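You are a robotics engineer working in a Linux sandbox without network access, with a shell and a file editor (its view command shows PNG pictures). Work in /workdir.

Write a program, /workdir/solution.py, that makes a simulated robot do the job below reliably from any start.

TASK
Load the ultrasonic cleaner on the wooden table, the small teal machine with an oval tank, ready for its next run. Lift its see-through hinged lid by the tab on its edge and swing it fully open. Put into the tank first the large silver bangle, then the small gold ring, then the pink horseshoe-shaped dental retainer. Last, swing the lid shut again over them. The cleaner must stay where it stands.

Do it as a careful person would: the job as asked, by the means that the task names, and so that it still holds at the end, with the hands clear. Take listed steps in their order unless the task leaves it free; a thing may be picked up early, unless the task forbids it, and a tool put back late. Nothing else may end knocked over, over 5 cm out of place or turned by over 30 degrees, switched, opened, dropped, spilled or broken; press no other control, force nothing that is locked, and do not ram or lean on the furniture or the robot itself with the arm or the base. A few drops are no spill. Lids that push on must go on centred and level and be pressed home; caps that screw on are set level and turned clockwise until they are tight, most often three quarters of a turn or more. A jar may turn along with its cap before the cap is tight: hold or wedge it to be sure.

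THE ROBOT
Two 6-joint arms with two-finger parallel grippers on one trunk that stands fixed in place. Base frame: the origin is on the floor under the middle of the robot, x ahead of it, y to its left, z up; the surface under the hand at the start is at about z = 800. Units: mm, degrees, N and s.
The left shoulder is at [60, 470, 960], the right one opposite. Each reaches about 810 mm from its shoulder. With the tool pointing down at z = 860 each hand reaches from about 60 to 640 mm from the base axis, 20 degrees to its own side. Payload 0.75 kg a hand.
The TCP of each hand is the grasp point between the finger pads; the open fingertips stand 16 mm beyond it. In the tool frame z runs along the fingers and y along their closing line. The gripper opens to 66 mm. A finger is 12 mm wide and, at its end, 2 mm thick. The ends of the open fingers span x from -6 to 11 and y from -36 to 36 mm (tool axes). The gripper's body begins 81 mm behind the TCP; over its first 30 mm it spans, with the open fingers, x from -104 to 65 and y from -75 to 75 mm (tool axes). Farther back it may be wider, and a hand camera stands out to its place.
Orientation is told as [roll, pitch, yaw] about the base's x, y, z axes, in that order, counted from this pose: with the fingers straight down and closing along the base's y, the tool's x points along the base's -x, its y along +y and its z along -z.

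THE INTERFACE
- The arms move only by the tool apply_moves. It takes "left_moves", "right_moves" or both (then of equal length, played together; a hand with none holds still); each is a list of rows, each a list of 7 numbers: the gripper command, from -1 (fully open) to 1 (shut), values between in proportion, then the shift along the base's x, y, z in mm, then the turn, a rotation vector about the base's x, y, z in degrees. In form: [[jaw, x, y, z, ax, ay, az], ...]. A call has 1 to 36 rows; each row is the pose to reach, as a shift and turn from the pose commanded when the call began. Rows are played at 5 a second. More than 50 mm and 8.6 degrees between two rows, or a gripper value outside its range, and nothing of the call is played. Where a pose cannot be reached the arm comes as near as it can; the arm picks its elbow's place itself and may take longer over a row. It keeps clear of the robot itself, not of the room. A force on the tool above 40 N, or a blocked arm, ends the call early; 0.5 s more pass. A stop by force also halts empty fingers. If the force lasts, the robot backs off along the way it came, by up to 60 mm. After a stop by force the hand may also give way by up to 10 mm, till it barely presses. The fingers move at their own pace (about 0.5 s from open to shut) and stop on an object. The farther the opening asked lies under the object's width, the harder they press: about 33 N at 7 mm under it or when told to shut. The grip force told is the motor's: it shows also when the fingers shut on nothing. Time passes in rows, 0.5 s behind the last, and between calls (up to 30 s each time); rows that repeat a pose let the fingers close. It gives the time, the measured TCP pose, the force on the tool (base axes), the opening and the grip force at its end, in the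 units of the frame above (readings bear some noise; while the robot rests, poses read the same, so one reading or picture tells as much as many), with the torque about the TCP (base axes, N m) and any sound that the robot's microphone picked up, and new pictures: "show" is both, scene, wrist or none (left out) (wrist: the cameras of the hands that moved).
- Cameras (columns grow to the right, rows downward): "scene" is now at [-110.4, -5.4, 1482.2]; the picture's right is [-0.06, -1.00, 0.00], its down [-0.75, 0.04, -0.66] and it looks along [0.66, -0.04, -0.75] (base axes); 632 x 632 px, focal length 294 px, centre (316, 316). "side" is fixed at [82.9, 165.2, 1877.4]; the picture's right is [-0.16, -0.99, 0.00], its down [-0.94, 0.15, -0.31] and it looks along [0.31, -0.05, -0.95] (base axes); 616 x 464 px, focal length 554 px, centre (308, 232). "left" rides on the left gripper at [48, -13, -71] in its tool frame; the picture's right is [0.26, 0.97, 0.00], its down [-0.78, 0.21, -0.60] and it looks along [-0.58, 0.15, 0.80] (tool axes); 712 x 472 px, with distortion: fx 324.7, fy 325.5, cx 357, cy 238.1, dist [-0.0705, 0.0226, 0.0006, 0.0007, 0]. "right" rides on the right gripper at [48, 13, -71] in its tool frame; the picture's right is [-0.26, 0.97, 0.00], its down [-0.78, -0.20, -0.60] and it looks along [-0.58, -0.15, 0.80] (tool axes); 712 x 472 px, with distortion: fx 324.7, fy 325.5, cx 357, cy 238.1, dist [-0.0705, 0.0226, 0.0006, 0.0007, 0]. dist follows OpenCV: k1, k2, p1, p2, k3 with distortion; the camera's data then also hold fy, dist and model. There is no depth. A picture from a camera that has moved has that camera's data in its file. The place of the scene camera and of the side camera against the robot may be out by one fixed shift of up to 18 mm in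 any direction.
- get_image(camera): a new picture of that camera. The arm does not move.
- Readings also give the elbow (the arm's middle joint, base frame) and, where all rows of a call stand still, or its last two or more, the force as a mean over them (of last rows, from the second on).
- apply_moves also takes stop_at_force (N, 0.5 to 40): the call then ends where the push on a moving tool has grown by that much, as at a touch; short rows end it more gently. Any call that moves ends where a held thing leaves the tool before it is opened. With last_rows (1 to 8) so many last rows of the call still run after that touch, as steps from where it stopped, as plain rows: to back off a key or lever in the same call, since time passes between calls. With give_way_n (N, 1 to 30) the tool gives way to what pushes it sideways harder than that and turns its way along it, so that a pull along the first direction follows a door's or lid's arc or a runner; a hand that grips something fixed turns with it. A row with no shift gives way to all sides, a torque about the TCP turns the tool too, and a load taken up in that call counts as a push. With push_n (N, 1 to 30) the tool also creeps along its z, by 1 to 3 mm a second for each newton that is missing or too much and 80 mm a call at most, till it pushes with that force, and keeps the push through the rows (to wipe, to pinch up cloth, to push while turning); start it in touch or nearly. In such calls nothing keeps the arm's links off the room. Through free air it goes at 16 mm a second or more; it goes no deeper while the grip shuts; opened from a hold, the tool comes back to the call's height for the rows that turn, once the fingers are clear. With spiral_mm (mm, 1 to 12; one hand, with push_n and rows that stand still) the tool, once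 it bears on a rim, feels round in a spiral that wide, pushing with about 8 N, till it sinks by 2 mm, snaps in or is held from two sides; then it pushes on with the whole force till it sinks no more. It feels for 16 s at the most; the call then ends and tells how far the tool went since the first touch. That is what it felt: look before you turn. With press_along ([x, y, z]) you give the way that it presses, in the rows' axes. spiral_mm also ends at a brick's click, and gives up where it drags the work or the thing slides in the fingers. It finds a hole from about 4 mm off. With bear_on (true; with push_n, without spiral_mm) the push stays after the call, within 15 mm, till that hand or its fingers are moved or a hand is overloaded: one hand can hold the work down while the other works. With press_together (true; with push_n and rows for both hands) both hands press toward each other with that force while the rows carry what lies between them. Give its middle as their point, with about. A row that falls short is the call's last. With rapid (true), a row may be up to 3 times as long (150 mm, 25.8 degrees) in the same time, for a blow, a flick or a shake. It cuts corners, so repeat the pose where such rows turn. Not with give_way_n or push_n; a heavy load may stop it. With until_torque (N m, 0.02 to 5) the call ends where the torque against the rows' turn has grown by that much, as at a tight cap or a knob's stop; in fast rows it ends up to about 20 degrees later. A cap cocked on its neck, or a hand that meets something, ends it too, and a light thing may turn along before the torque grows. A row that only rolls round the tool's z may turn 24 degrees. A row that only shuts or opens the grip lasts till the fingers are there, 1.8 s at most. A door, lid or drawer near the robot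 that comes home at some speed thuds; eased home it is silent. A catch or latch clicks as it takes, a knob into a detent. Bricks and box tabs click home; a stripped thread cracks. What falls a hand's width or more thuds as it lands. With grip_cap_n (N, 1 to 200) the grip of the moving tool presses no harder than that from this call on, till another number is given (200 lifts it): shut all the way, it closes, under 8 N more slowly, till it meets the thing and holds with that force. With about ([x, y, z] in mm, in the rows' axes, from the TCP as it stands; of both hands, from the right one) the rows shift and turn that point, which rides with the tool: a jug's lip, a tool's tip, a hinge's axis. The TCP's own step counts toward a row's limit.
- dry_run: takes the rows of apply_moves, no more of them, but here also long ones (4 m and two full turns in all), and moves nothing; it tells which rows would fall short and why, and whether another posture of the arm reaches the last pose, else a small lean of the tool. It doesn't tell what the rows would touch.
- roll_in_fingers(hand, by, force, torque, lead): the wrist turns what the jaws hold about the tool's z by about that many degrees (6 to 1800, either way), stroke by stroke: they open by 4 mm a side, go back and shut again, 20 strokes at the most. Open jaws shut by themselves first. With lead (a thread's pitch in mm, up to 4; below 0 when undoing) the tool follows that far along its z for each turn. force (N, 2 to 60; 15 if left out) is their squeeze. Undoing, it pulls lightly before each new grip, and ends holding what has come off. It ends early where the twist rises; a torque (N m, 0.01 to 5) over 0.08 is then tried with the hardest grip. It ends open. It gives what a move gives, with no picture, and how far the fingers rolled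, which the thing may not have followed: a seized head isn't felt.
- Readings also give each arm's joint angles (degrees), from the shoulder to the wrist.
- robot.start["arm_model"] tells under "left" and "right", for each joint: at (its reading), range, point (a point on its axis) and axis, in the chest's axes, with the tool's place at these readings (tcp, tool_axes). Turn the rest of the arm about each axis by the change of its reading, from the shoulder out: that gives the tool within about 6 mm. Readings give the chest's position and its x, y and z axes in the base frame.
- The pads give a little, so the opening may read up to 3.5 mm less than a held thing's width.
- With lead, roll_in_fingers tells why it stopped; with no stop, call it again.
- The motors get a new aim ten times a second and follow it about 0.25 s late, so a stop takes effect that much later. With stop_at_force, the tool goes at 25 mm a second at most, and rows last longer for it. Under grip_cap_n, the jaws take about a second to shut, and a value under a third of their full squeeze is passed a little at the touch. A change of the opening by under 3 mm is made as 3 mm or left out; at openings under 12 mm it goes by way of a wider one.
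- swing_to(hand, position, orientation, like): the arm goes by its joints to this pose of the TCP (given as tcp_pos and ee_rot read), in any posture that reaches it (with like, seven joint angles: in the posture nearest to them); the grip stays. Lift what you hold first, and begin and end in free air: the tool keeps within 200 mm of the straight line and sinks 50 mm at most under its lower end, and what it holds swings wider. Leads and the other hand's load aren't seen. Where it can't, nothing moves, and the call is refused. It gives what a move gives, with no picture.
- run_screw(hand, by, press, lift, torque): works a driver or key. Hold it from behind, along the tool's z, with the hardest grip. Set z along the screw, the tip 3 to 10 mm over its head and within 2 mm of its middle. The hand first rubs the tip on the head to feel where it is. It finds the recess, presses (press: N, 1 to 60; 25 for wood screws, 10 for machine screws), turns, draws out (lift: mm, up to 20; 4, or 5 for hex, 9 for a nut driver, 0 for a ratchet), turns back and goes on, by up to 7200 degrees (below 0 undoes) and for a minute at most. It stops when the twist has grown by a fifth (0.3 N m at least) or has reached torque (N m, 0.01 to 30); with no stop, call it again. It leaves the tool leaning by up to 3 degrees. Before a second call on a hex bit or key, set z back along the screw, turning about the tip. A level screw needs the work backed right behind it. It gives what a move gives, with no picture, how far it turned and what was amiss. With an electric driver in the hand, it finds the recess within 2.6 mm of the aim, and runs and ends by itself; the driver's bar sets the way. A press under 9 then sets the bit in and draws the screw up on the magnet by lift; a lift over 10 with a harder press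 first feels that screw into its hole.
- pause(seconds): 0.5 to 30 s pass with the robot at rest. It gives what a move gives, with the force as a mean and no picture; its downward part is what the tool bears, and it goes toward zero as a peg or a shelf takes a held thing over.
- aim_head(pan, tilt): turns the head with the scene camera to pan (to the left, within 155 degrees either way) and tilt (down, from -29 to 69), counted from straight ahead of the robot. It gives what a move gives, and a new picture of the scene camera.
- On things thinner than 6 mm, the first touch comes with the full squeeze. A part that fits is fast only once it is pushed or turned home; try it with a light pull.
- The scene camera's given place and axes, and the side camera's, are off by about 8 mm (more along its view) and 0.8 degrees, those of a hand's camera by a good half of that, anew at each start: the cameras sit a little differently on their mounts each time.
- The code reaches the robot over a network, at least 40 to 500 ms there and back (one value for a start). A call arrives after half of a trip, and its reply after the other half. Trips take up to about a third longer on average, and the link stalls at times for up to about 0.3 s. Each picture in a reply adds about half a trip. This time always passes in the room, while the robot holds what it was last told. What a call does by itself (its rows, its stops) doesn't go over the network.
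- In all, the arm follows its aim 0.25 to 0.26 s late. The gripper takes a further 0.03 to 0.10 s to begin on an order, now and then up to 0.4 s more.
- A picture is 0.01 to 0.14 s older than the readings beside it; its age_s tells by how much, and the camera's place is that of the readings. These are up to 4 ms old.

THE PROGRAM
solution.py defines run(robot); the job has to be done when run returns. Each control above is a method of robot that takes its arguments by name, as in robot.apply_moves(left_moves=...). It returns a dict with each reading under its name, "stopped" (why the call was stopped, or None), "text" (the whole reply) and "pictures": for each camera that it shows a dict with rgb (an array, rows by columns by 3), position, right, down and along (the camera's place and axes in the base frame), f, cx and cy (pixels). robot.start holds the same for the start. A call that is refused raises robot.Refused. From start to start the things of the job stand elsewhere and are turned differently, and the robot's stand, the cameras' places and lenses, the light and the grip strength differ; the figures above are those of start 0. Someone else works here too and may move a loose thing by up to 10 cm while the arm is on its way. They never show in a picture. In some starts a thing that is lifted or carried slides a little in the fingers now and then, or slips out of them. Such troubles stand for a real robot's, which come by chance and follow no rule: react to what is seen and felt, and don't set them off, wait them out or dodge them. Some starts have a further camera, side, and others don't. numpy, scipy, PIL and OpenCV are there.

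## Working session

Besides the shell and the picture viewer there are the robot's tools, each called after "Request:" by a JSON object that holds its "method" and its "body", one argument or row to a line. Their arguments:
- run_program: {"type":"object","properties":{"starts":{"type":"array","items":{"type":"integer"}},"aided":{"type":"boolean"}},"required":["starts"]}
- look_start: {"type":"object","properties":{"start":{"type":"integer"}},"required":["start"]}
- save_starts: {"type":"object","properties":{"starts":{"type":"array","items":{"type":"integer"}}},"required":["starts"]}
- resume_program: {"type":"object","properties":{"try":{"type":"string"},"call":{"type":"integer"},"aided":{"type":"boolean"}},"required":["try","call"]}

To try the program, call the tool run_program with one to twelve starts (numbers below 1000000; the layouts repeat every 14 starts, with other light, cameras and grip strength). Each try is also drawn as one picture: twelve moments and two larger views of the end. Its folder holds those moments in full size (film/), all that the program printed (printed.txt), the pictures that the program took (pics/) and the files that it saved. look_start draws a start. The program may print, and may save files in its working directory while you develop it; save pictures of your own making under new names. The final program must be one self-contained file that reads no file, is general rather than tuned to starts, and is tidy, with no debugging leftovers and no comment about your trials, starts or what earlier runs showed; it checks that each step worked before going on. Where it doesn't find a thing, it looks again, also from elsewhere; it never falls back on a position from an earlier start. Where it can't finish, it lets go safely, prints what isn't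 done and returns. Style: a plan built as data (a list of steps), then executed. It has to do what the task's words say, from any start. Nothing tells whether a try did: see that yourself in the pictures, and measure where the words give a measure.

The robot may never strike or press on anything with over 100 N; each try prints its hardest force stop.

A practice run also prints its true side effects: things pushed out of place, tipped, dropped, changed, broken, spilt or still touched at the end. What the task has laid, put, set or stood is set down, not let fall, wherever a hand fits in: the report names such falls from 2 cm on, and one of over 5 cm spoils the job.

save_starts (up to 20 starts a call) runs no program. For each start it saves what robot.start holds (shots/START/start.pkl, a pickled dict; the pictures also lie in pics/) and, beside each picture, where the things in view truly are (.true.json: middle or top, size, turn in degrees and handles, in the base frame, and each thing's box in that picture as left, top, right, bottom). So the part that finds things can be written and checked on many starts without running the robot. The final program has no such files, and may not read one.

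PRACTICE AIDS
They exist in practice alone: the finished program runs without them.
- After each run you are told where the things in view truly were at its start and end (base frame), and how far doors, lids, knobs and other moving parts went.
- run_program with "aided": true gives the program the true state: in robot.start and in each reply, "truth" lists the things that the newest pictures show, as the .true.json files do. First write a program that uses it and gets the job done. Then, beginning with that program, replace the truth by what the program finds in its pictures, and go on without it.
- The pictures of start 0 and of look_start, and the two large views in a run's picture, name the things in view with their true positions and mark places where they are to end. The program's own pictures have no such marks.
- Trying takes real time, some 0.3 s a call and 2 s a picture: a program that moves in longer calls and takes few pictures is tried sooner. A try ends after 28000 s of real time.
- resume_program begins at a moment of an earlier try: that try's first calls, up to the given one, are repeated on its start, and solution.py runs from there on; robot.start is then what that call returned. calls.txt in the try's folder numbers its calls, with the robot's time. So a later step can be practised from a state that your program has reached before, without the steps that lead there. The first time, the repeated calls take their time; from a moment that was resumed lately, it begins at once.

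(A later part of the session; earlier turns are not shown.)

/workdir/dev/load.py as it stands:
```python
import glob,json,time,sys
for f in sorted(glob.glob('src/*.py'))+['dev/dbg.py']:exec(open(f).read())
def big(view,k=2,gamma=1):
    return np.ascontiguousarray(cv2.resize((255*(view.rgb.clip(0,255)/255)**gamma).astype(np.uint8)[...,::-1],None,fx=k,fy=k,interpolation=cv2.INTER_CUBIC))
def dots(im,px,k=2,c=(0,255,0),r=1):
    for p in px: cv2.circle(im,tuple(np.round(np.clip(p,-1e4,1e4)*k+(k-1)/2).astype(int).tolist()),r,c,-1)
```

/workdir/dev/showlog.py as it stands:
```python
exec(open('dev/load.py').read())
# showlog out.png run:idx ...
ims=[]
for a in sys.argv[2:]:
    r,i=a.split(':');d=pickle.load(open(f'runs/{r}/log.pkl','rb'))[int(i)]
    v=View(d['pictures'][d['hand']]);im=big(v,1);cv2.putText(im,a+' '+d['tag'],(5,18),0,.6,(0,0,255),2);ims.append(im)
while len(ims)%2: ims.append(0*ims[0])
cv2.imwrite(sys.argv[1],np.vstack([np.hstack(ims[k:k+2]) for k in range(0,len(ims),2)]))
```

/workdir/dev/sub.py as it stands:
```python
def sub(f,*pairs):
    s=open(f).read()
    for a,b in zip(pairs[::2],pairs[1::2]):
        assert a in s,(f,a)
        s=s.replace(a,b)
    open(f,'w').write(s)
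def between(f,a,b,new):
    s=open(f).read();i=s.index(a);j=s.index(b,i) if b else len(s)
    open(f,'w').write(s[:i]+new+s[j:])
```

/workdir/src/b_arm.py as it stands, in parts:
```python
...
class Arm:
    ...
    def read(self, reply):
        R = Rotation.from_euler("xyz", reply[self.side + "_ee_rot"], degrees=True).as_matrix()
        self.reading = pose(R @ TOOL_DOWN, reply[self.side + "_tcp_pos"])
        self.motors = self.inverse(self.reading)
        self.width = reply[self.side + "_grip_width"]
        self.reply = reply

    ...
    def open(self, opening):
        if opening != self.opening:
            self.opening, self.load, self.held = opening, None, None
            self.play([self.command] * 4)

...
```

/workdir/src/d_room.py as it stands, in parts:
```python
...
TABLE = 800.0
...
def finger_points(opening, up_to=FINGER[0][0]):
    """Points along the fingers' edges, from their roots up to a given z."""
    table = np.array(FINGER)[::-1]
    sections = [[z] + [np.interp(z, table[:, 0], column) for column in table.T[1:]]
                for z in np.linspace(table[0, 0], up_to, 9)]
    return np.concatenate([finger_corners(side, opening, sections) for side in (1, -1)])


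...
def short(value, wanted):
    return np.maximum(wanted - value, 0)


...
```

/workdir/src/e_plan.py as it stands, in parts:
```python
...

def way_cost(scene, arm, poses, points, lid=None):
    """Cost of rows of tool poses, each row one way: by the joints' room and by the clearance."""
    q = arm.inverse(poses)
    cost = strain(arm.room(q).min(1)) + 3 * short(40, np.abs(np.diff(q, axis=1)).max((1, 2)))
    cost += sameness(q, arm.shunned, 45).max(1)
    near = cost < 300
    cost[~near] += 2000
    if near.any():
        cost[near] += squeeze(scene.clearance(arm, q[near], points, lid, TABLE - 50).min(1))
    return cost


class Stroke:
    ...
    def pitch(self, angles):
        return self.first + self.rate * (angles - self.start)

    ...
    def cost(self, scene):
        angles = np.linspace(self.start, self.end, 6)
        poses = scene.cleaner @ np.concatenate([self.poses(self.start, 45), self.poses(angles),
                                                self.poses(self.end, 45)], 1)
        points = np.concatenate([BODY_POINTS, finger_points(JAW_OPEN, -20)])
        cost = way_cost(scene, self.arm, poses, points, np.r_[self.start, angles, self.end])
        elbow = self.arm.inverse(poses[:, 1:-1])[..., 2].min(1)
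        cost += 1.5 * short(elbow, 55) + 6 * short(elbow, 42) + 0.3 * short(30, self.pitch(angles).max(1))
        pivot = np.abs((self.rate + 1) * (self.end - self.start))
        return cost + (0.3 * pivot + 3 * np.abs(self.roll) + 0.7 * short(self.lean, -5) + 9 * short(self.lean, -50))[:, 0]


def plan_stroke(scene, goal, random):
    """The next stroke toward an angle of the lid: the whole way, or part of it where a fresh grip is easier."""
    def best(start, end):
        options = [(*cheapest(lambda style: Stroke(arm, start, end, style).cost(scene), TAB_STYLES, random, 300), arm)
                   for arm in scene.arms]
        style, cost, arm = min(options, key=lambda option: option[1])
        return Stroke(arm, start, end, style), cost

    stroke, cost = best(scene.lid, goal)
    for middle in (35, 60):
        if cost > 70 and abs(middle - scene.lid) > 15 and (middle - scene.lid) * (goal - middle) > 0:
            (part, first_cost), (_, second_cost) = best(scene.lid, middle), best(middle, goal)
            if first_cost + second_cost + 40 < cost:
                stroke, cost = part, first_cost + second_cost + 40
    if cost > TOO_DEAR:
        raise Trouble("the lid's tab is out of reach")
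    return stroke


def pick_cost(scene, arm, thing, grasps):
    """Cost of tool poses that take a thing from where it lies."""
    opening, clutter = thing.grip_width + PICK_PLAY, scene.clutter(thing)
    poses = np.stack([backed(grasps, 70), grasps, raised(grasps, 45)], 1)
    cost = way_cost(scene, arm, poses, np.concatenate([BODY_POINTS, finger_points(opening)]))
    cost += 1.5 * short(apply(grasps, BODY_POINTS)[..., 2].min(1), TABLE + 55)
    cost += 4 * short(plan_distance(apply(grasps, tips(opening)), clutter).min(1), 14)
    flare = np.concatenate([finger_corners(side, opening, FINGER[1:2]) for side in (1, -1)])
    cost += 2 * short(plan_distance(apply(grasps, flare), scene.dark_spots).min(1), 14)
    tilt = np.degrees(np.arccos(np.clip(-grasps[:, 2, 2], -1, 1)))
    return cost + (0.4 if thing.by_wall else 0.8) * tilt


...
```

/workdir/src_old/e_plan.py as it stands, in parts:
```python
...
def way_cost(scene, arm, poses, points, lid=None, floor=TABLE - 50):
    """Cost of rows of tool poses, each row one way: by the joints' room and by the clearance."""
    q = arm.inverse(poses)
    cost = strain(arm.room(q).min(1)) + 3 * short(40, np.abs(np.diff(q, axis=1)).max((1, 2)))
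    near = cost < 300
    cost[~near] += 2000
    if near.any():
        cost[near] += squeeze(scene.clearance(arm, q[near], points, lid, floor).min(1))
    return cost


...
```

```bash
    """Try a method of the worker once. Tells whether it worked."""
    try:
        method(worker, *arguments)
    except (Trouble, worker.robot.Refused) as trouble:
        print("Trouble:", trouble)
        return False
    return True


def run(robot):
    worker = Worker(robot)
    for index, (name, method, arguments, tries) in enumerate(PLAN):
        for _ in range(tries):
            if attempt(worker, method, arguments):
                break
            attempt(worker, Worker.recover)
        else:
            attempt(worker, Worker.put_back)
            attempt(worker, Worker.clear_hands)
            print("Not done:", "; ".join(step[0] for step in PLAN[index:]))
            return
        print("Done:", name)
        for arm in worker.arms:
            arm.shunned.clear()
EOF
cat > dev/hooks.py <<'EOF'


# ---- development hooks
import time as _time
def _hook(owner,name,after=None,before=None):
    g=globals()
    f=getattr(owner,name) if owner else g[name]
    def w(*a,**k):
        if before: before(*a,**k)
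        r=f(*a,**k)
        if after: after(r,*a,**k)
        return r
    if owner: setattr(owner,name,w)
    else: g[name]=w
W=[None]
def now(): return max(a.reply['time_s'] for a in W[0].arms)
_hook(Worker,'__init__',lambda r,w,robot:W.__setitem__(0,w))
def _read(r,arm,reply):
    if reply.get('sound'): print('   sound',reply['sound'],reply['time_s'])
    if reply.get('stopped') or 'out of reach' in reply.get('text',''): print('   STOP',reply.get('stopped'),reply['text'][:260].replace('\n',' '))
_hook(Arm,'read',_read)
def _pic(view,w,arm):
    import sys
    TAG[0]=sys._getframe(2).f_code.co_name
    if TAG[0]=='look': TAG[0]=sys._getframe(3).f_code.co_name
    note(w,arm)
_hook(Worker,'picture',_pic)
_hook(None,'fit_mount',lambda r,v,wd,told:print('  mount %.2f'%r[1],r[0][:3,3]-told[:3,3]))
def _seen(tag):
    def f(s,view,T,angle):
        d=inv(inv(view.pose)@T)@s.pose if T.ndim==2 else view.pose@s.pose
        a=[a for a in W[0].arms if a.side==LOG[-1]['hand']][0]
        print('  #%d %s %s share %.2f n %d clear %d lid %.1f'%(len(LOG)-1,tag,a.side,s.share,s.count,s.clear,s.angle),apply(d,CLEANER_MIDDLE)-CLEANER_MIDDLE,turn_vector(d[:3,:3]),true_lid(a) if a.reply.get('truth') else '')
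    return f
_hook(None,'sight_near',_seen('near'));_hook(None,'search_cleaner',_seen('search'))
_hook(None,'sight_anyhow',lambda s,*a:None if s.clear else _seen('ANYHOW')(s,*a))
def _found(r,top,thing,*a):
    T,s=r;tr=truth_thing(LOG[-1]['truth'],thing) if LOG and LOG[-1]['truth'] else None
    print('  #%d find %s reach %d score %.2f at'%(len(LOG)-1,thing.name,top.reach,s),T[:3,3],'yaw %.0f'%heading(T[:3,0]),'' if tr is None else ('err',(T-tr)[:2,3]))
_hook(TopView,'find',_found)
_hook(None,'plan_stroke',lambda s,sc,*a:print('t=%.0f stroke'%now(),s.arm.side,'%.0f->%.0f'%(s.start,s.end),np.r_[s.first,s.pitch(s.end),s.flip,s.roll],'cost %.0f'%Stroke(s.arm,s.start,s.end,[s.first,s.rate,s.flip,s.roll]).cost(sc)[0]))
_hook(None,'plan_pick',lambda r,sc,th,*a:print('t=%.0f pick'%now(),th.name,r[0].side,'tilt %.0f'%np.degrees(np.arccos(-r[1][2,2])),'cost %.0f + %.0f'%(pick_cost(sc,r[0],th,(sc.lying[th]@r[1])[None])[0],set_cost(sc,r[0],th,inv(r[1]),r[2][:,None])[0]),'dark',len(sc.dark_spots)))
_hook(None,'plan_set',lambda T,sc,arm,*a:print('t=%.0f set'%now(),apply(T@arm.held,arm.load.middle),'width',arm.width))
_hook(Arm,'grip',lambda r,a,f:print('  grip',r))
_hook(Arm,'reach',lambda r,a,T,step,within,*k:print('   reach left %.1f'%r,a.miss(T)) if r>within else None)
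_hook(Worker,'touch_down',lambda r,w,a,T:print('  touched',a.miss(T)@a.pose[:3,:3]))
_hook(Worker,'carry_tab',lambda r,w,s:print('  carried to %.1f width %.1f'%(w.scene.lid,s.arm.width),'pinch',s.pinch,'miss',s.arm.miss(w.scene.cleaner@s.poses(w.scene.lid)[0])))
_hook(Worker,'inspect',lambda r,w,*a,**k:print('  inspected: lid %.1f +- %.1f'%(w.scene.lid,w.scene.doubt[6,6]**.5),w.scene.cleaner[:3,3],'%.1f'%heading(w.scene.cleaner[:3,0])))
_hook(Arm,'open',before=lambda a,o:print('  release width',a.width) if a.load else None)
_run=run
def run(robot):
    try: _run(robot);print('t=%.0f'%now())
    finally: pickle.dump(LOG,open('log.pkl','wb'))
EOF
cat > build.sh <<'EOF'
#!/bin/sh
cd /workdir
if [ "$1" = final ]; then cat src/*.py > solution.py; else cat src/*.py dev/dbg.py dev/hooks.py > solution.py; fi
python3 -c "import ast;ast.parse(open('solution.py').read())"
EOF
chmod +x build.sh
python3 - <<'EOF'
exec(open('/workdir/dev/sub.py').read())
sub('/workdir/dev/dbg.py',"held=arm.load,","held=None if arm.load is None else (arm.load.name,arm.held),")
EOF
cat > dev/t_plan.py <<'EOF'
exec(open('dev/load.py').read())
class R: pass
for s in map(int,sys.argv[1:]):
    r=R();r.start=pickle.load(open(f'shots/{s}/start.pkl','rb'));th=json.load(open(glob.glob(f'shots/{s}/pics/000_s*.true.json')[-1]))['things']
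    for f in glob.glob(f'shots/{s}/pics/*.true.json'): th=th+json.load(open(f))['things']
    w=Worker(r);sc=w.scene;C=truth_pose(th);sc.set_cleaner(C[:3,3],heading(C[:3,0]))
    t=time.time();print('==',s)
    for goal in (100.,0.):
        while sc.lid!=goal:
            k=plan_stroke(sc,goal,w.random);q=k.arm.inverse(sc.cleaner@k.poses(np.linspace(k.start,k.end,6)))
            print('  stroke',k.arm.side,k.start,k.end,np.r_[k.first,k.pitch(k.end),k.flip,k.roll],'cost %.0f'%Stroke(k.arm,k.start,k.end,[k.first,k.rate,k.flip,k.roll]).cost(sc)[0],'elbow %.0f room %.0f'%(q[:,2].min(),k.arm.room(q).min()),'%.1fs'%(time.time()-t))
            sc.lid=float(k.end)
EOF
OMP_NUM_THREADS=1 python3 dev/t_plan.py 0 1 2 3 4 5 6 7 8 9 10 11 12 13
```

```text
== 0
  stroke right 0.0 100.0 [36.5 49.1  0.1  0.1] cost 40 elbow 55 room 10 0.5s
  stroke right 100.0 0.0 [49.4 36.1  0.6  0. ] cost 40 elbow 55 room 11 0.9s
== 1
  stroke right 0.0 100.0 [75.  80.   0.1  0.1] cost 47 elbow 55 room 20 0.6s
  stroke right 100.0 0.0 [75.  82.2 -0.7  0. ] cost 47 elbow 53 room 20 1.1s
== 2
  stroke left 0.0 100.0 [63.  60.9 -0.3 -0.1] cost 40 elbow 55 room 26 0.6s
  stroke left 100.0 0.0 [60.8 62.5 -0.9 -0. ] cost 39 elbow 55 room 26 1.2s
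== 3
  stroke left 0.0 100.0 [72.6 91.2  0.8  0.1] cost 54 elbow 67 room 10 0.3s
  stroke left 100.0 0.0 [70.3 70.5 -0.9 -0.1] cost 57 elbow 55 room 1 0.6s
== 4
  stroke left 0.0 100.0 [ -4.7 -96.1   0.4  -0.2] cost 3 elbow 59 room 12 0.5s
  stroke left 100.0 0.0 [-85.   -2.6   0.7   0. ] cost 5 elbow 55 room 11 0.9s
== 5
  stroke left 0.0 100.0 [ -39.6 -130.7    0.2    0. ] cost 35 elbow 55 room 15 0.9s
  stroke right 100.0 0.0 [58.5 82.  -0.4 -0. ] cost 39 elbow 55 room 27 1.7s
== 6
  stroke left 0.0 100.0 [ -38.8 -128.8    0.7   -0. ] cost 38 elbow 52 room 14 0.6s
  stroke left 100.0 0.0 [-85.  -41.9  -0.6  -0. ] cost 50 elbow 54 room 18 1.1s
== 7
  stroke left 0.0 100.0 [35.9 49.7  0.8 -0. ] cost 40 elbow 56 room 11 0.4s
  stroke left 100.0 0.0 [49.7 36.2  0.3 -0.1] cost 40 elbow 55 room 11 0.7s
== 8
  stroke left 0.0 100.0 [ -41.4 -125.3    0.5    1.5] cost 51 elbow 51 room 16 0.8s
  stroke left 100.0 0.0 [-85.  -43.1   1.    0. ] cost 61 elbow 50 room 15 1.6s
== 9
  stroke left 0.0 100.0 [  -3.4 -103.4   -0.7   -0. ] cost 0 elbow 57 room 25 0.8s
  stroke left 100.0 0.0 [-85.   -1.    0.7   0. ] cost 5 elbow 55 room 24 1.5s
== 10
  stroke left 0.0 100.0 [ -37.6 -130.6    0.6   -0. ] cost 34 elbow 53 room 14 0.7s
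  stroke left 100.0 0.0 [-85.  -40.2  -0.2   0. ] cost 46 elbow 55 room 19 1.3s
== 11
  stroke left 0.0 100.0 [ -30.4 -108.2   -0.7    0.1] cost 25 elbow 57 room 12 0.5s
  stroke left 100.0 0.0 [-85.  -27.8   0.9   0. ] cost 30 elbow 55 room 17 0.9s
== 12
  stroke left 0.0 100.0 [54.7 51.9 -0.7 -0. ] cost 37 elbow 55 room 29 0.8s
  stroke left 100.0 0.0 [53.4 57.5  0.7  0. ] cost 37 elbow 55 room 29 1.5s
== 13
  stroke left 0.0 100.0 [ -19.9 -119.7   -0.8    0.1] cost 11 elbow 55 room 17 0.7s
  stroke left 100.0 0.0 [-85.  -19.    0.7  -0. ] cost 20 elbow 56 room 23 1.4s
```

```bash
cd /workdir; cat > /tmp/ed.py <<'EOF'
exec(open('dev/sub.py').read())
f='src/e_plan.py'
sub(f,'def way_cost(scene, arm, poses, points, lid=None):','def way_cost(scene, arm, poses, points, lid=None, floor=TABLE + 35):',
'points, lid, TABLE - 50).min(1))','points, lid, floor).min(1))',
'finger_points(opening)]))\n','finger_points(opening)]), floor=0)\n',
'''        cost += 1.5 * short(elbow, 55) + 6 * short(elbow, 42) + 0.3 * short(30, self.pitch(angles).max(1))
''','''        steepest = np.abs(self.pitch(angles) + 10).max(1)
        cost += 1.2 * short(elbow, 54) + 6 * short(elbow, 42) + 0.4 * short(45, steepest) + 2 * short(75, steepest)
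''','(0.3 * pivot','(0.2 * pivot','cost > 70 and','cost > 55 and','second_cost + 40','second_cost + 25')
EOF
python3 /tmp/ed.py; OMP_NUM_THREADS=1 python3 dev/t_plan.py 0 1 2 3 4 5 6 7 8 9 10 11 12 13
```

```text
== 0
  stroke right 0.0 100.0 [35.1 48.6  0.9  0.1] cost 28 elbow 54 room 12 0.6s
  stroke right 100.0 0.0 [48.9 36.5  0.9 -0.1] cost 28 elbow 55 room 10 0.9s
== 1
  stroke right 0.0 100.0 [63.8 65.3  0.2  0.8] cost 49 elbow 43 room 18 0.5s
  stroke right 100.0 0.0 [65.3 63.6 -0.8 -0. ] cost 47 elbow 43 room 18 1.0s
== 2
  stroke left 0.0 100.0 [61.  60.6  0.9 -0. ] cost 31 elbow 53 room 26 0.6s
  stroke left 100.0 0.0 [59.9 61.9 -0.6 -0.1] cost 31 elbow 54 room 26 1.2s
== 3
  stroke left 0.0 100.0 [39.  64.4 -0.4  0. ] cost 45 elbow 48 room 14 0.3s
  stroke left 100.0 0.0 [64.1 41.3 -0.4 -0.1] cost 45 elbow 47 room 11 0.6s
== 4
  stroke left 0.0 100.0 [ -2.9 -55.1   0.6   0.1] cost 10 elbow 56 room 11 0.4s
  stroke left 100.0 0.0 [-54.6  -3.2  -0.4   0. ] cost 10 elbow 54 room 24 0.8s
== 5
  stroke right 0.0 100.0 [57.3 57.4 -1.   0. ] cost 29 elbow 54 room 27 0.7s
  stroke right 100.0 0.0 [57.6 58.3 -0.1  0. ] cost 29 elbow 54 room 27 1.3s
== 6
  stroke left 0.0 100.0 [-41.  -55.   -0.5  -0. ] cost 49 elbow 53 room 18 0.6s
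  stroke left 100.0 0.0 [-65.4 -37.3  -0.7  -0.2] cost 51 elbow 49 room 16 1.0s
== 7
  stroke left 0.0 100.0 [36.4 49.   0.7  0.1] cost 29 elbow 54 room 10 0.3s
  stroke left 100.0 0.0 [49.2 35.7  0.1 -0. ] cost 28 elbow 55 room 11 0.6s
== 8
  stroke left 0.0 100.0 [-43.  -54.9   1.    0.1] cost 58 elbow 50 room 15 3.6s
  stroke left 100.0 0.0 [-58.2 -41.9  -0.    0.3] cost 58 elbow 48 room 15 6.9s
== 9
  stroke left 0.0 100.0 [ -0.7 -55.4   0.5  -0. ] cost 9 elbow 55 room 24 0.7s
  stroke left 100.0 0.0 [-54.1  -2.1  -0.5   0.1] cost 10 elbow 55 room 24 1.4s
== 10
  stroke left 0.0 100.0 [-37.1 -54.9   0.3   0. ] cost 46 elbow 53 room 18 0.7s
  stroke left 100.0 0.0 [-65.2 -37.6  -0.7  -0.1] cost 48 elbow 52 room 18 1.3s
== 11
  stroke left 0.0 100.0 [-27.  -54.9   0.8   0.1] cost 31 elbow 54 room 17 0.4s
  stroke left 100.0 0.0 [-67.4 -26.7   0.   -0.1] cost 34 elbow 53 room 17 0.7s
== 12
  stroke left 0.0 100.0 [53.1 50.9 -0.4  0. ] cost 27 elbow 54 room 29 0.7s
  stroke left 100.0 0.0 [51.1 50.3 -0.6 -0. ] cost 27 elbow 54 room 29 1.4s
== 13
  stroke left 0.0 100.0 [-18.  -54.9   0.8  -0.1] cost 22 elbow 54 room 22 0.7s
  stroke left 100.0 0.0 [-54.5 -17.9   0.9  -0.2] cost 22 elbow 54 room 23 1.4s
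```

```bash
cd /workdir; ./build.sh
```

```text
(no output)
```

Request:
{"method": "run_program", "body": {
  "starts": [0,6],
  "aided": true
}}

```text
start 0: the program ran to its end; ended at 335 s after 162 calls; force stops 0; side effects: none; picture: runs/013_start0/film.png
truly, at the start (base frame, mm): ultrasonic cleaner lid middle [425.0, -16.0, 915.0], turned to -0.0 degrees (shut 0.0, open 100.0); silver bangle middle [385.0, -262.0, 803.0], turned 166.0 degrees; ultrasonic cleaner middle [417.0, -25.0, 856.0], turned -42.0 degrees; gold ring middle [564.0, -267.0, 802.0], turned 71.0 degrees; dental retainer middle [491.0, 175.0, 805.0], turned 33.0 degrees; ultrasonic start button middle [407.0, -103.0, 859.0], slid to -0.0 (shut 0.0, open 4.0)
truly, at the end (base frame, mm): ultrasonic cleaner lid middle [426.0, -17.0, 915.0], turned to -0.0 degrees (shut 0.0, open 100.0); silver bangle middle [406.0, 11.0, 864.0], turned -50.0 degrees; ultrasonic cleaner middle [417.0, -26.0, 856.0], turned -42.0 degrees; gold ring middle [466.0, -10.0, 863.0], turned 109.0 degrees; dental retainer middle [428.0, -31.0, 866.0], turned -158.0 degrees
truly, parts that move: ultrasonic cleaner lid turns from 0 (shut) to 100 (open) degrees: -0 at the start, -0 to 100 on the way, -0 at the end; ultrasonic start button slides from 0 (shut) to 4 (open) mm: -0 at the start, -0 to -0 on the way, -0 at the end
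 [471.8  -0.  859.9] yaw -41 ('err', array([4.8, 9. ]))
Done: put the gold ring into the tank
  mount 1.00 [ 5.9 -2.6 -5.5]
  #21 near left share 0.78 n 256 clear 1 lid 101.7 [ -0.1 -23.8   3.6] [-3.5 -0.9 -2.4] (100.0, [418.0, -26.0, 855.0], -42.0, 0)
  #22 near left share 0.80 n 362 clear 1 lid 100.0 [ 0.2  0.7 -0.2] [-0.3  0.1 -0. ] (100.0, [418.0, -26.0, 855.0], -42.0, 0)
  inspected: lid 100.0 +- 0.3 [421.4 -19.2 798.6] -41.2
  #23 find dental retainer reach 200 score 0.65 at [498.1 168.3 800. ] yaw 38 ('err', array([-1.1,  5.8]))
t=205 pick dental retainer left tilt 1 cost 0 + 58 dark 2
  #24 find dental retainer reach 130 score 0.25 at [361.4  53.5 800. ] yaw -109 ('err', array([-137.8, -108.9]))
Trouble: the dental retainer is no longer where it was
  #25 find dental retainer reach 200 score 0.62 at [498.  168.2 800. ] yaw 34 ('err', array([-1.2,  5.8]))
t=228 pick dental retainer left tilt 6 cost 2 + 60 dark 0
  #26 find dental retainer reach 130 score 0.68 at [500.1 168.5 800. ] yaw 37 ('err', array([1. , 6.1]))
  #27 find dental retainer reach 60 score 0.66 at [499.4 169.1 800. ] yaw 41 ('err', array([0.3, 6.7]))
  touched [ 0.1  0.7 -0.1]
  #28 find dental retainer reach 60 score 0.68 at [499.9 169.4 800. ] yaw 44 ('err', array([0.8, 7. ]))
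  grip 10.6
t=251 set [11.8  5.8 71.3] width 10.6
  #29 near left share 0.83 n 134 clear 0 lid 100.0 [ 0.3 -1.8  2.1] [ 0.1  1.6 -0.4] (100.0, [418.0, -26.0, 855.0], -42.0, 0)
  #30 near left share 0.88 n 125 clear 0 lid 100.0 [-0.1 -0.6 -0.1] [-0.3  0.  -0.6] (100.0, [418.0, -26.0, 855.0], -42.0, 0)
  release width 10.6
  #31 near left share 0.81 n 130 clear 0 lid 100.0 [0.7 0.4 0.8] [-0.   1.1 -0.1] (100.0, [418.0, -26.0, 855.0], -42.0, 0)
  #31 find dental retainer reach 95 score 0.59 at [425.8  -8.5 859.3] yaw -153 ('err', array([2.7, 7.7]))
Done: put the dental retainer into the tank
t=275 stroke right 100->0 [50.3 35.5  0.8  0. ] cost 29
  #32 near right share 0.62 n 145 clear 0 lid 101.2 [-1.1  0.5  3.2] [ 0.2  0.2 -0.6] (100.0, [418.0, -26.0, 855.0], -42.0, 0)
  #33 near right share 0.59 n 160 clear 0 lid 99.8 [-7.9  7.  -1.1] [ 0.9  0.4 -4.1] (100.0, [418.0, -26.0, 855.0], -42.0, 0)
  grip 31.7
  carried to 0.3 width 31.7 pinch [  0.7 -54.4 114.3] miss [0.6 0.1 0. ]
  #34 near right share 0.89 n 365 clear 1 lid -0.9 [ 0.5 -0.7 -0.4] [-0.5  0.1 -0. ] (-0.0, [417.0, -26.0, 856.0], -42.0, 1)
  inspected: lid 0.0 +- 0.6 [422.1 -20.5 799.3] -41.4
Done: swing the lid shut
Done: take the hands clear
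t=335

start 6: the program ran to its end; ended at 418 s after 181 calls; force stops 0; side effects: none; picture: runs/013_start6/film.png
truly, at the start (base frame, mm): ultrasonic cleaner lid middle [496.0, 64.0, 915.0], turned to -0.0 degrees (shut 0.0, open 100.0); silver bangle middle [531.0, -194.0, 803.0], turned -53.0 degrees; ultrasonic cleaner middle [497.0, 51.0, 856.0], turned -1.0 degrees; gold ring middle [442.0, -73.0, 802.0], turned -171.0 degrees; dental retainer middle [573.0, 205.0, 805.0], turned -53.0 degrees; ultrasonic start button middle [540.0, -15.0, 861.0], slid to -0.0 (shut 0.0, open 4.0); ultrasonic cleaner cord middle [565.0, 90.0, 809.0]
truly, at the end (base frame, mm): ultrasonic cleaner lid middle [497.0, 64.0, 915.0], turned to -0.0 degrees (shut 0.0, open 100.0); silver bangle middle [470.0, 72.0, 864.0], turned 150.0 degrees; ultrasonic cleaner middle [497.0, 51.0, 856.0], turned -2.0 degrees; gold ring middle [479.0, 79.0, 863.0], turned 162.0 degrees; dental retainer middle [540.0, 58.0, 866.0], turned 57.0 degrees
truly, parts that move: ultrasonic cleaner lid turns from 0 (shut) to 100 (open) degrees: -0 at the start, -0 to 100 on the way, -0 at the end; ultrasonic start button slides from 0 (shut) to 4 (open) mm: -0 at the start, -0 to -0 on the way, -0 at the end
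 + 57 dark 516
  #26 find dental retainer reach 130 score 0.83 at [570.5 196.6 800. ] yaw -52 ('err', array([9.5, 0.6]))
  #27 find dental retainer reach 60 score 0.81 at [569.9 197.4 800. ] yaw -56 ('err', array([8.9, 1.4]))
  touched [-1.2  0.3 -0.3]
  #28 find dental retainer reach 60 score 0.78 at [569.7 198.4 800. ] yaw -61 ('err', array([8.7, 2.4]))
  grip 10.9
t=277 set [41.1 11.6 73.8] width 10.9
  #29 near left share 0.82 n 156 clear 0 lid 99.7 [ 0.2  2.8 -1.7] [-0.3  1.4 -0.3] (99.8, [497.0, 51.0, 856.0], -2.0, 1)
  #30 near left share 0.96 n 130 clear 0 lid 99.6 [-0.3  0.3 -0. ] [-0.5 -0.1 -0.8] (99.8, [497.0, 51.0, 856.0], -2.0, 1)
  release width 10.9
  #31 near left share 0.90 n 171 clear 0 lid 99.6 [ 0.1  0.2 -0.4] [0.1 0.4 0.4] (99.8, [497.0, 51.0, 856.0], -2.0, 1)
  #31 find dental retainer reach 95 score 0.57 at [561.   44.1 860.9] yaw 59 ('err', array([ 8.6, -5.5]))
Done: put the dental retainer into the tank
t=306 stroke left 100->35 [-55.4 -46.4   0.5   0. ] cost 17
  #32 near left share 0.59 n 227 clear 0 lid 97.5 [3.  3.4 2.8] [-1.7 -1.1 -0.1] (99.8, [497.0, 51.0, 856.0], -2.0, 1)
  #33 near left share 0.59 n 227 clear 0 lid 97.7 [0.1 1.4 0.7] [-1.4 -0.3 -0. ] (99.8, [497.0, 51.0, 856.0], -2.0, 1)
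  grip 31.5
  carried to 34.3 width 31.5 pinch [ -0.7 -53.1 114.3] miss [ 2.3  1.3 -0.9]
  #34 near left share 0.62 n 273 clear 0 lid 37.4 [-2.6 -3.5 -3.7] [ 2.2 -1.7 -0.2] (35.0, [496.0, 51.0, 856.0], -2.0, 1)
  #34 search left share 0.67 n 293 clear 0 lid 38.3 [500.4  43.  795.8] [ 3.2 -3.  -2.5] (35.0, [496.0, 51.0, 856.0], -2.0, 1)
  #34 ANYHOW left share 0.67 n 293 clear 0 lid 38.3 [-2.7 -3.7 -4.1] [ 3.  -2.1 -0.4] (35.0, [496.0, 51.0, 856.0], -2.0, 1)
  #35 near left share 0.82 n 232 clear 1 lid 36.1 [ 0.2 -3.8 -2.2] [ 0.3 -1.   0.1] (35.0, [496.0, 51.0, 856.0], -2.0, 1)
  inspected: lid 34.8 +- 0.8 [504.7  45.6 800.1] -2.0
t=363 stroke right 35->0 [49.9 50.  -0.5  0. ] cost 13
  #36 near right share 0.65 n 317 clear 0 lid 35.9 [-0.3 -0.2  3.9] [ 2.2  0.1 -0.5] (35.0, [496.0, 51.0, 856.0], -2.0, 1)
  #37 near right share 0.68 n 361 clear 1 lid 35.0 [-0.2 -0.4  0.2] [ 0.6  0.2 -0.1] (35.0, [496.0, 51.0, 856.0], -2.0, 1)
  grip 31.5
  carried to 0.0 width 31.7 pinch [  0.2 -52.3 115. ] miss [-0.3  0.5  2.2]
  #38 near right share 0.86 n 318 clear 1 lid 0.4 [ 1.7 -0.1 -1.9] [-0.5  0.   0.6] (-0.0, [497.0, 51.0, 856.0], -2.0, 1)
  inspected: lid 0.4 +- 0.7 [505.6  45.8 800.5] -2.0
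Done: swing the lid shut
Done: take the hands clear
t=418
```

```bash
cd /workdir; cut -c1-170 runs/013_start0/printed.txt | head -60; cut -c1-170 runs/013_start6/printed.txt | head -75; python3 dev/showlog.py v/a.png 013_start0:23 013_start0:24 013_start0:26 013_start0:33 013_start6:32 013_start6:34
```

```text
  mount 0.93 [ 7.9 -0.2 -4. ]
  #0 search right share 0.92 n 356 clear 1 lid -1.0 [420.6 -43.  796.4] [ -3.   -0.8 -43.5] (-0.0, [417.0, -25.0, 856.0], -42.0, 1)
  #1 near right share 0.88 n 367 clear 1 lid -1.2 [-1.1  2.5  1.3] [-0.2 -0.1  0. ] (-0.0, [417.0, -25.0, 856.0], -42.0, 1)
  #2 near right share 0.88 n 341 clear 1 lid 0.6 [-1.3 -0.3 -3.9] [ 0.7 -0.3  0.4] (-0.0, [417.0, -25.0, 856.0], -42.0, 1)
  inspected: lid 0.0 +- 0.0 [423.2 -20.9 800. ] -42.1
  #2 find silver bangle reach 340 score 0.81 at [ 386.1 -251.8  800. ] yaw 0 ('err', array([ 1.1, 10.2]))
  #2 find gold ring reach 340 score 0.72 at [ 561.9 -255.6  800. ] yaw 0 ('err', array([-2.1, 11.4]))
  #2 find dental retainer reach 340 score 0.24 at [495.7 163.4 800. ] yaw 34 ('err', array([-3.4,  1. ]))
Done: find the cleaner
t=23 stroke right 0->100 [31.6 50.2  0.1  0. ] cost 30
  #3 near right share 0.68 n 312 clear 0 lid -0.5 [-0.8  1.4  2.9] [0.6 0.4 0.1] (-0.0, [417.0, -25.0, 856.0], -42.0, 1)
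  #4 near right share 0.69 n 336 clear 1 lid -0.3 [0.  0.3 0.4] [ 0.3  0.2 -0.2] (-0.0, [417.0, -25.0, 856.0], -42.0, 1)
  grip 31.7
  carried to 100.0 width 31.7 pinch [  0.8 -52.3 115.3] miss [-0.6 -1.7 -2.3]
  #5 near right share 0.81 n 335 clear 1 lid 102.7 [ 1.8 -1.1 -1.6] [-1.3 -0.3 -0.3] (100.0, [418.0, -26.0, 855.0], -42.0, 0)
  inspected: lid 100.0 +- 0.9 [421.3 -19.7 800. ] -41.3
Done: swing the lid fully open
  #6 find silver bangle reach 200 score 0.43 at [ 388.7 -257.5  800. ] yaw 0 ('err', array([3.7, 4.5]))
  #6 find silver bangle reach 340 score 0.80 at [ 386.  -251.7  800. ] yaw 0 ('err', array([ 1. , 10.3]))
  #7 find silver bangle reach 200 score 0.51 at [ 389.2 -256.8  800. ] yaw 0 ('err', array([4.2, 5.2]))
t=81 pick silver bangle right tilt 2 cost 1 + 33 dark 185
  #8 find silver bangle reach 130 score 0.57 at [ 389.7 -253.5  800. ] yaw 0 ('err', array([4.7, 8.5]))
  #9 find silver bangle reach 60 score 0.53 at [ 390.1 -254.1  800. ] yaw 0 ('err', array([5.1, 7.9]))
  touched [-0.1 -0.5  0. ]
  #10 find silver bangle reach 60 score 0.50 at [ 391.1 -254.3  800. ] yaw 0 ('err', array([6.1, 7.7]))
  grip 6.6
t=106 set [-29.9  19.5  68.5] width 6.4
  #11 near right share 0.73 n 208 clear 1 lid 100.3 [-1.1 -1.5 -1.8] [-0.7 -1.5 -0.1] (100.0, [418.0, -26.0, 855.0], -42.0, 0)
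  #12 near right share 0.66 n 151 clear 0 lid 100.5 [-0.1  0.2  0.3] [-0.1 -0.6 -0.2] (100.0, [418.0, -26.0, 855.0], -42.0, 0)
  release width 6.4
  #13 near right share 0.64 n 181 clear 0 lid 100.1 [-0.5  0.2  0.2] [-0.3 -0.2  0.2] (100.0, [418.0, -26.0, 855.0], -42.0, 0)
  #13 find silver bangle reach 95 score 0.79 at [410.5  17.6 860. ] yaw -41 ('err', array([3.5, 8.6]))
Done: put the silver bangle into the tank
  #14 find gold ring reach 200 score 0.69 at [ 575.7 -257.   800. ] yaw 0 ('err', array([11.7, 10. ]))
t=135 pick gold ring right tilt 7 cost 5 + 48 dark 100
  #15 find gold ring reach 130 score 0.93 at [ 573.4 -257.9  800. ] yaw 0 ('err', array([9.4, 9.1]))
  #16 find gold ring reach 60 score 0.92 at [ 573.4 -258.4  800. ] yaw 0 ('err', array([9.4, 8.6]))
  touched [ 0.3 -0.   0.2]
  #17 find gold ring reach 60 score 0.91 at [ 573.5 -259.   800. ] yaw 0 ('err', array([9.5, 8. ]))
  grip 22.2
t=160 set [23.7 44.9 64.6] width 22.0
  #18 near right share 0.84 n 283 clear 1 lid 99.3 [ 0.3  0.9 -0.6] [-0.5  0.1 -0.4] (100.0, [418.0, -26.0, 855.0], -42.0, 0)
  #19 near right share 0.80 n 277 clear 1 lid 100.6 [ 0.7 -0.5  0.5] [0.7 0.9 0.2] (100.0, [418.0, -26.0, 855.0], -42.0, 0)
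  release width 22.0
  #20 near right share 0.82 n 286 clear 1 lid 99.4 [ 0.   0.3 -0.5] [-0.5 -0.1 -0.1] (100.0, [418.0, -26.0, 855.0], -42.0, 0)
  #20 find gold ring reach 95 score 0.90 at [471.8  -0.  859.9] yaw -41 ('err', array([4.8, 9. ]))
Done: put the gold ring into the tank
  mount 1.00 [ 5.9 -2.6 -5.5]
  #21 near left share 0.78 n 256 clear 1 lid 101.7 [ -0.1 -23.8   3.6] [-3.5 -0.9 -2.4] (100.0, [418.0, -26.0, 855.0], -42.0, 0)
  #22 near left share 0.80 n 362 clear 1 lid 100.0 [ 0.2  0.7 -0.2] [-0.3  0.1 -0. ] (100.0, [418.0, -26.0, 855.0], -42.0, 0)
  inspected: lid 100.0 +- 0.3 [421.4 -19.2 798.6] -41.2
  #23 find dental retainer reach 200 score 0.65 at [498.1 168.3 800. ] yaw 38 ('err', array([-1.1,  5.8]))
t=205 pick dental retainer left tilt 1 cost 0 + 58 dark 2
  #24 find dental retainer reach 130 score 0.25 at [361.4  53.5 800. ] yaw -109 ('err', array([-137.8, -108.9]))
Trouble: the dental retainer is no longer where it was
  #25 find dental retainer reach 200 score 0.62 at [498.  168.2 800. ] yaw 34 ('err', array([-1.2,  5.8]))
t=228 pick dental retainer left tilt 6 cost 2 + 60 dark 0
  #26 find dental retainer reach 130 score 0.68 at [500.1 168.5 800. ] yaw 37 ('err', array([1. , 6.1]))
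  #27 find dental retainer reach 60 score 0.66 at [499.4 169.1 800. ] yaw 41 ('err', array([0.3, 6.7]))
  touched [ 0.1  0.7 -0.1]
  mount 0.99 [ 2.9 -5.1  4. ]
  #0 search left share 0.84 n 293 clear 1 lid 0.2 [497.8  55.5 796.2] [ 2.4 -1.2 -3.9] (-0.0, [497.0, 51.0, 856.0], -1.0, 1)
  #1 near left share 0.93 n 288 clear 1 lid 0.1 [0.8 0.8 0.4] [ 0.1  0.3 -0.2] (-0.0, [497.0, 51.0, 856.0], -1.0, 1)
  #2 near left share 0.83 n 325 clear 1 lid -0.3 [0.7 1.  0.1] [0.1 0.  0.2] (-0.0, [497.0, 51.0, 856.0], -1.0, 1)
  inspected: lid 0.0 +- 0.0 [499.9  52.7 800. ] -2.6
  #2 find silver bangle reach 340 score 0.64 at [ 515.5 -183.7  800. ] yaw 0 ('err', array([-15.5,  10.3]))
  #2 find gold ring reach 340 score 0.60 at [428.7 -65.8 800. ] yaw 0 ('err', array([-13.3,   7.2]))
  #2 find dental retainer reach 340 score 0.48 at [539.9 196.9 800. ] yaw -51 ('err', array([-21.1,   0.9]))
Done: find the cleaner
t=33 stroke left 0->100 [-39.4 -54.9  -0.3   0. ] cost 51
  #3 near left share 0.77 n 188 clear 1 lid -1.0 [-0.6 -5.1  2.6] [-0.6 -1.1  0.3] (-0.0, [497.0, 51.0, 856.0], -1.0, 1)
  #4 near left share 0.77 n 224 clear 1 lid -1.3 [-0.1 -1.6  2.5] [ 0.8 -0.2  0.3] (-0.0, [497.0, 51.0, 856.0], -1.0, 1)
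  grip 31.5
  carried to 100.0 width 31.5 pinch [  0.2 -59.9 118. ] miss [-0.3 -1.8 -2.4]
  #5 near left share 0.65 n 235 clear 0 lid 101.6 [-1.4 -0.5 -1.8] [-0.3  1.2 -1.7] (99.9, [497.0, 51.0, 856.0], -2.0, 1)
  #5 search left share 0.65 n 233 clear 0 lid 101.5 [499.4  41.8 797.9] [ 0.3 -0.  -4.5] (99.9, [497.0, 51.0, 856.0], -2.0, 1)
  #5 ANYHOW left share 0.65 n 235 clear 0 lid 101.6 [-1.4 -0.5 -1.8] [-0.3  1.2 -1.7] (99.9, [497.0, 51.0, 856.0], -2.0, 1)
  #6 near left share 0.72 n 340 clear 0 lid 101.2 [ 0.3  0.5 -1.2] [-0.1  0.2 -0.4] (99.9, [497.0, 51.0, 856.0], -2.0, 1)
  #6 search left share 0.72 n 339 clear 0 lid 101.1 [501.1  42.9 798.6] [ 0.4 -0.9 -3.1] (99.9, [497.0, 51.0, 856.0], -2.0, 1)
  #6 ANYHOW left share 0.72 n 340 clear 0 lid 101.2 [ 0.3  0.5 -1.2] [-0.1  0.2 -0.4] (99.9, [497.0, 51.0, 856.0], -2.0, 1)
  #7 near left share 0.75 n 217 clear 1 lid 100.0 [-3.2 -0.2 -3. ] [ 1.   0.8 -0.7] (99.9, [497.0, 51.0, 856.0], -2.0, 1)
  inspected: lid 99.6 +- 0.5 [504.4  44.5 799.9] -2.6
Done: swing the lid fully open
  mount 0.96 [-0.7 -1.3 -1.8]
  #8 near right share 0.83 n 306 clear 1 lid 99.9 [-13.8   7.1  -2.1] [-1.   2.3  1.9] (99.9, [497.0, 51.0, 856.0], -2.0, 1)
  #9 near right share 0.88 n 311 clear 1 lid 100.5 [ 2.4 -1.8  0.4] [ 0.4 -0.1  0. ] (99.9, [497.0, 51.0, 856.0], -2.0, 1)
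  inspected: lid 99.9 +- 0.4 [505.6  47.2 800.5] -1.8
  #10 find silver bangle reach 200 score 0.70 at [ 534.2 -196.8  800. ] yaw 0 ('err', array([ 3.2, -2.8]))
t=130 pick silver bangle right tilt 3 cost 1 + 91 dark 34
  #11 find silver bangle reach 130 score 0.69 at [ 534.  -198.3  800. ] yaw 0 ('err', array([ 3. , -4.3]))
  #12 find silver bangle reach 60 score 0.58 at [ 534.7 -198.4  800. ] yaw 0 ('err', array([ 3.7, -4.4]))
  touched [-0.4  0.2  0. ]
  #13 find silver bangle reach 60 score 0.50 at [ 536.1 -198.2  800. ] yaw 0 ('err', array([ 5.1, -4.2]))
  grip 6.5
t=152 set [-31.2  18.8  83.2] width 6.5
  #14 near right share 0.80 n 136 clear 0 lid 99.9 [-0.9 -2.  -2.2] [-1.1 -0.8 -0.3] (99.9, [497.0, 51.0, 856.0], -2.0, 1)
  #15 near right share 0.96 n 142 clear 0 lid 99.8 [-0.1 -0.6  0.4] [-0.3 -0.5 -0. ] (99.9, [497.0, 51.0, 856.0], -2.0, 1)
  release width 6.5
  #16 near right share 0.91 n 161 clear 0 lid 99.8 [-0.7  0.6 -0.4] [-0.5 -0.4 -0.2] (99.8, [497.0, 51.0, 856.0], -2.0, 1)
  #16 find silver bangle reach 95 score 0.76 at [476.6  66.9 860.3] yaw -2 ('err', array([ 7.6, -5.1]))
Done: put the silver bangle into the tank
  #17 find gold ring reach 200 score 0.90 at [448.7 -72.6 800. ] yaw 0 ('err', array([6.7, 0.4]))
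t=186 pick gold ring right tilt 22 cost 18 + 81 dark 1
  #18 find gold ring reach 130 score 0.83 at [451.5 -72.6 800. ] yaw 0 ('err', array([9.5, 0.4]))
  #19 find gold ring reach 60 score 0.85 at [451.4 -73.9 800. ] yaw 0 ('err', array([ 9.4, -0.9]))
  touched [-1.3  1.1  0.9]
  #20 find gold ring reach 60 score 0.77 at [450.4 -77.9 800. ] yaw 0 ('err', array([ 8.4, -4.9]))
  touched [0.1 0.5 0.2]
  #21 find gold ring reach 60 score 0.75 at [451.1 -77.3 800. ] yaw 0 ('err', array([ 9.1, -4.3]))
  grip 21.4
t=217 set [-17.3  27.3  72.9] width 21.4
  #22 near right share 0.75 n 269 clear 1 lid 99.8 [ 1.   1.7 -0.8] [ 0.3  0.1 -0.5] (99.8, [497.0, 51.0, 856.0], -2.0, 1)
  #23 near right share 0.60 n 213 clear 0 lid 98.7 [ 0.8 -0.3  0.6] [-0.6  0.7 -0.3] (99.8, [497.0, 51.0, 856.0], -2.0, 1)
  release width 21.4
  #24 near right share 0.74 n 301 clear 1 lid 100.0 [-0.5  0.9 -0.1] [ 0.2 -0.1 -0.1] (99.8, [497.0, 51.0, 856.0], -2.0, 1)
  #24 find gold ring reach 95 score 0.75 at [489.3  75.3 860.5] yaw -2 ('err', array([10.3, -3.7]))
Done: put the gold ring into the tank
  #25 find dental retainer reach 200 score 0.66 at [573.5 193.6 800. ] yaw -54 ('err', array([12.5, -2.4]))
t=249 pick dental retainer left tilt 20 cost 8 + 57 dark 516
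  #26 find dental retainer reach 130 score 0.83 at [570.5 196.6 800. ] yaw -52 ('err', array([9.5, 0.6]))
  #27 find dental retainer reach 60 score 0.81 at [569.9 197.4 800. ] yaw -56 ('err', array([8.9, 1.4]))
  touched [-1.2  0.3 -0.3]
  #28 find dental retainer reach 60 score 0.78 at [569.7 198.4 800. ] yaw -61 ('err', array([8.7, 2.4]))
  grip 10.9
t=277 set [41.1 11.6 73.8] width 10.9
  #29 near left share 0.82 n 156 clear 0 lid 99.7 [ 0.2  2.8 -1.7] [-0.3  1.4 -0.3] (99.8, [497.0, 51.0, 856.0], -2.0, 1)
  #30 near left share 0.96 n 130 clear 0 lid 99.6 [-0.3  0.3 -0. ] [-0.5 -0.1 -0.8] (99.8, [497.0, 51.0, 856.0], -2.0, 1)
  release width 10.9
  #31 near left share 0.90 n 171 clear 0 lid 99.6 [ 0.1  0.2 -0.4] [0.1 0.4 0.4] (99.8, [497.0, 51.0, 856.0], -2.0, 1)
  #31 find dental retainer reach 95 score 0.57 at [561.   44.1 860.9] yaw 59 ('err', array([ 8.6, -5.5]))
Done: put the dental retainer into the tank
t=306 stroke left 100->35 [-55.4 -46.4   0.5   0. ] cost 17
  #32 near left share 0.59 n 227 clear 0 lid 97.5 [3.  3.4 2.8] [-1.7 -1.1 -0.1] (99.8, [497.0, 51.0, 856.0], -2.0, 1)
  #33 near left share 0.59 n 227 clear 0 lid 97.7 [0.1 1.4 0.7] [-1.4 -0.3 -0. ] (99.8, [497.0, 51.0, 856.0], -2.0, 1)
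  grip 31.5
```

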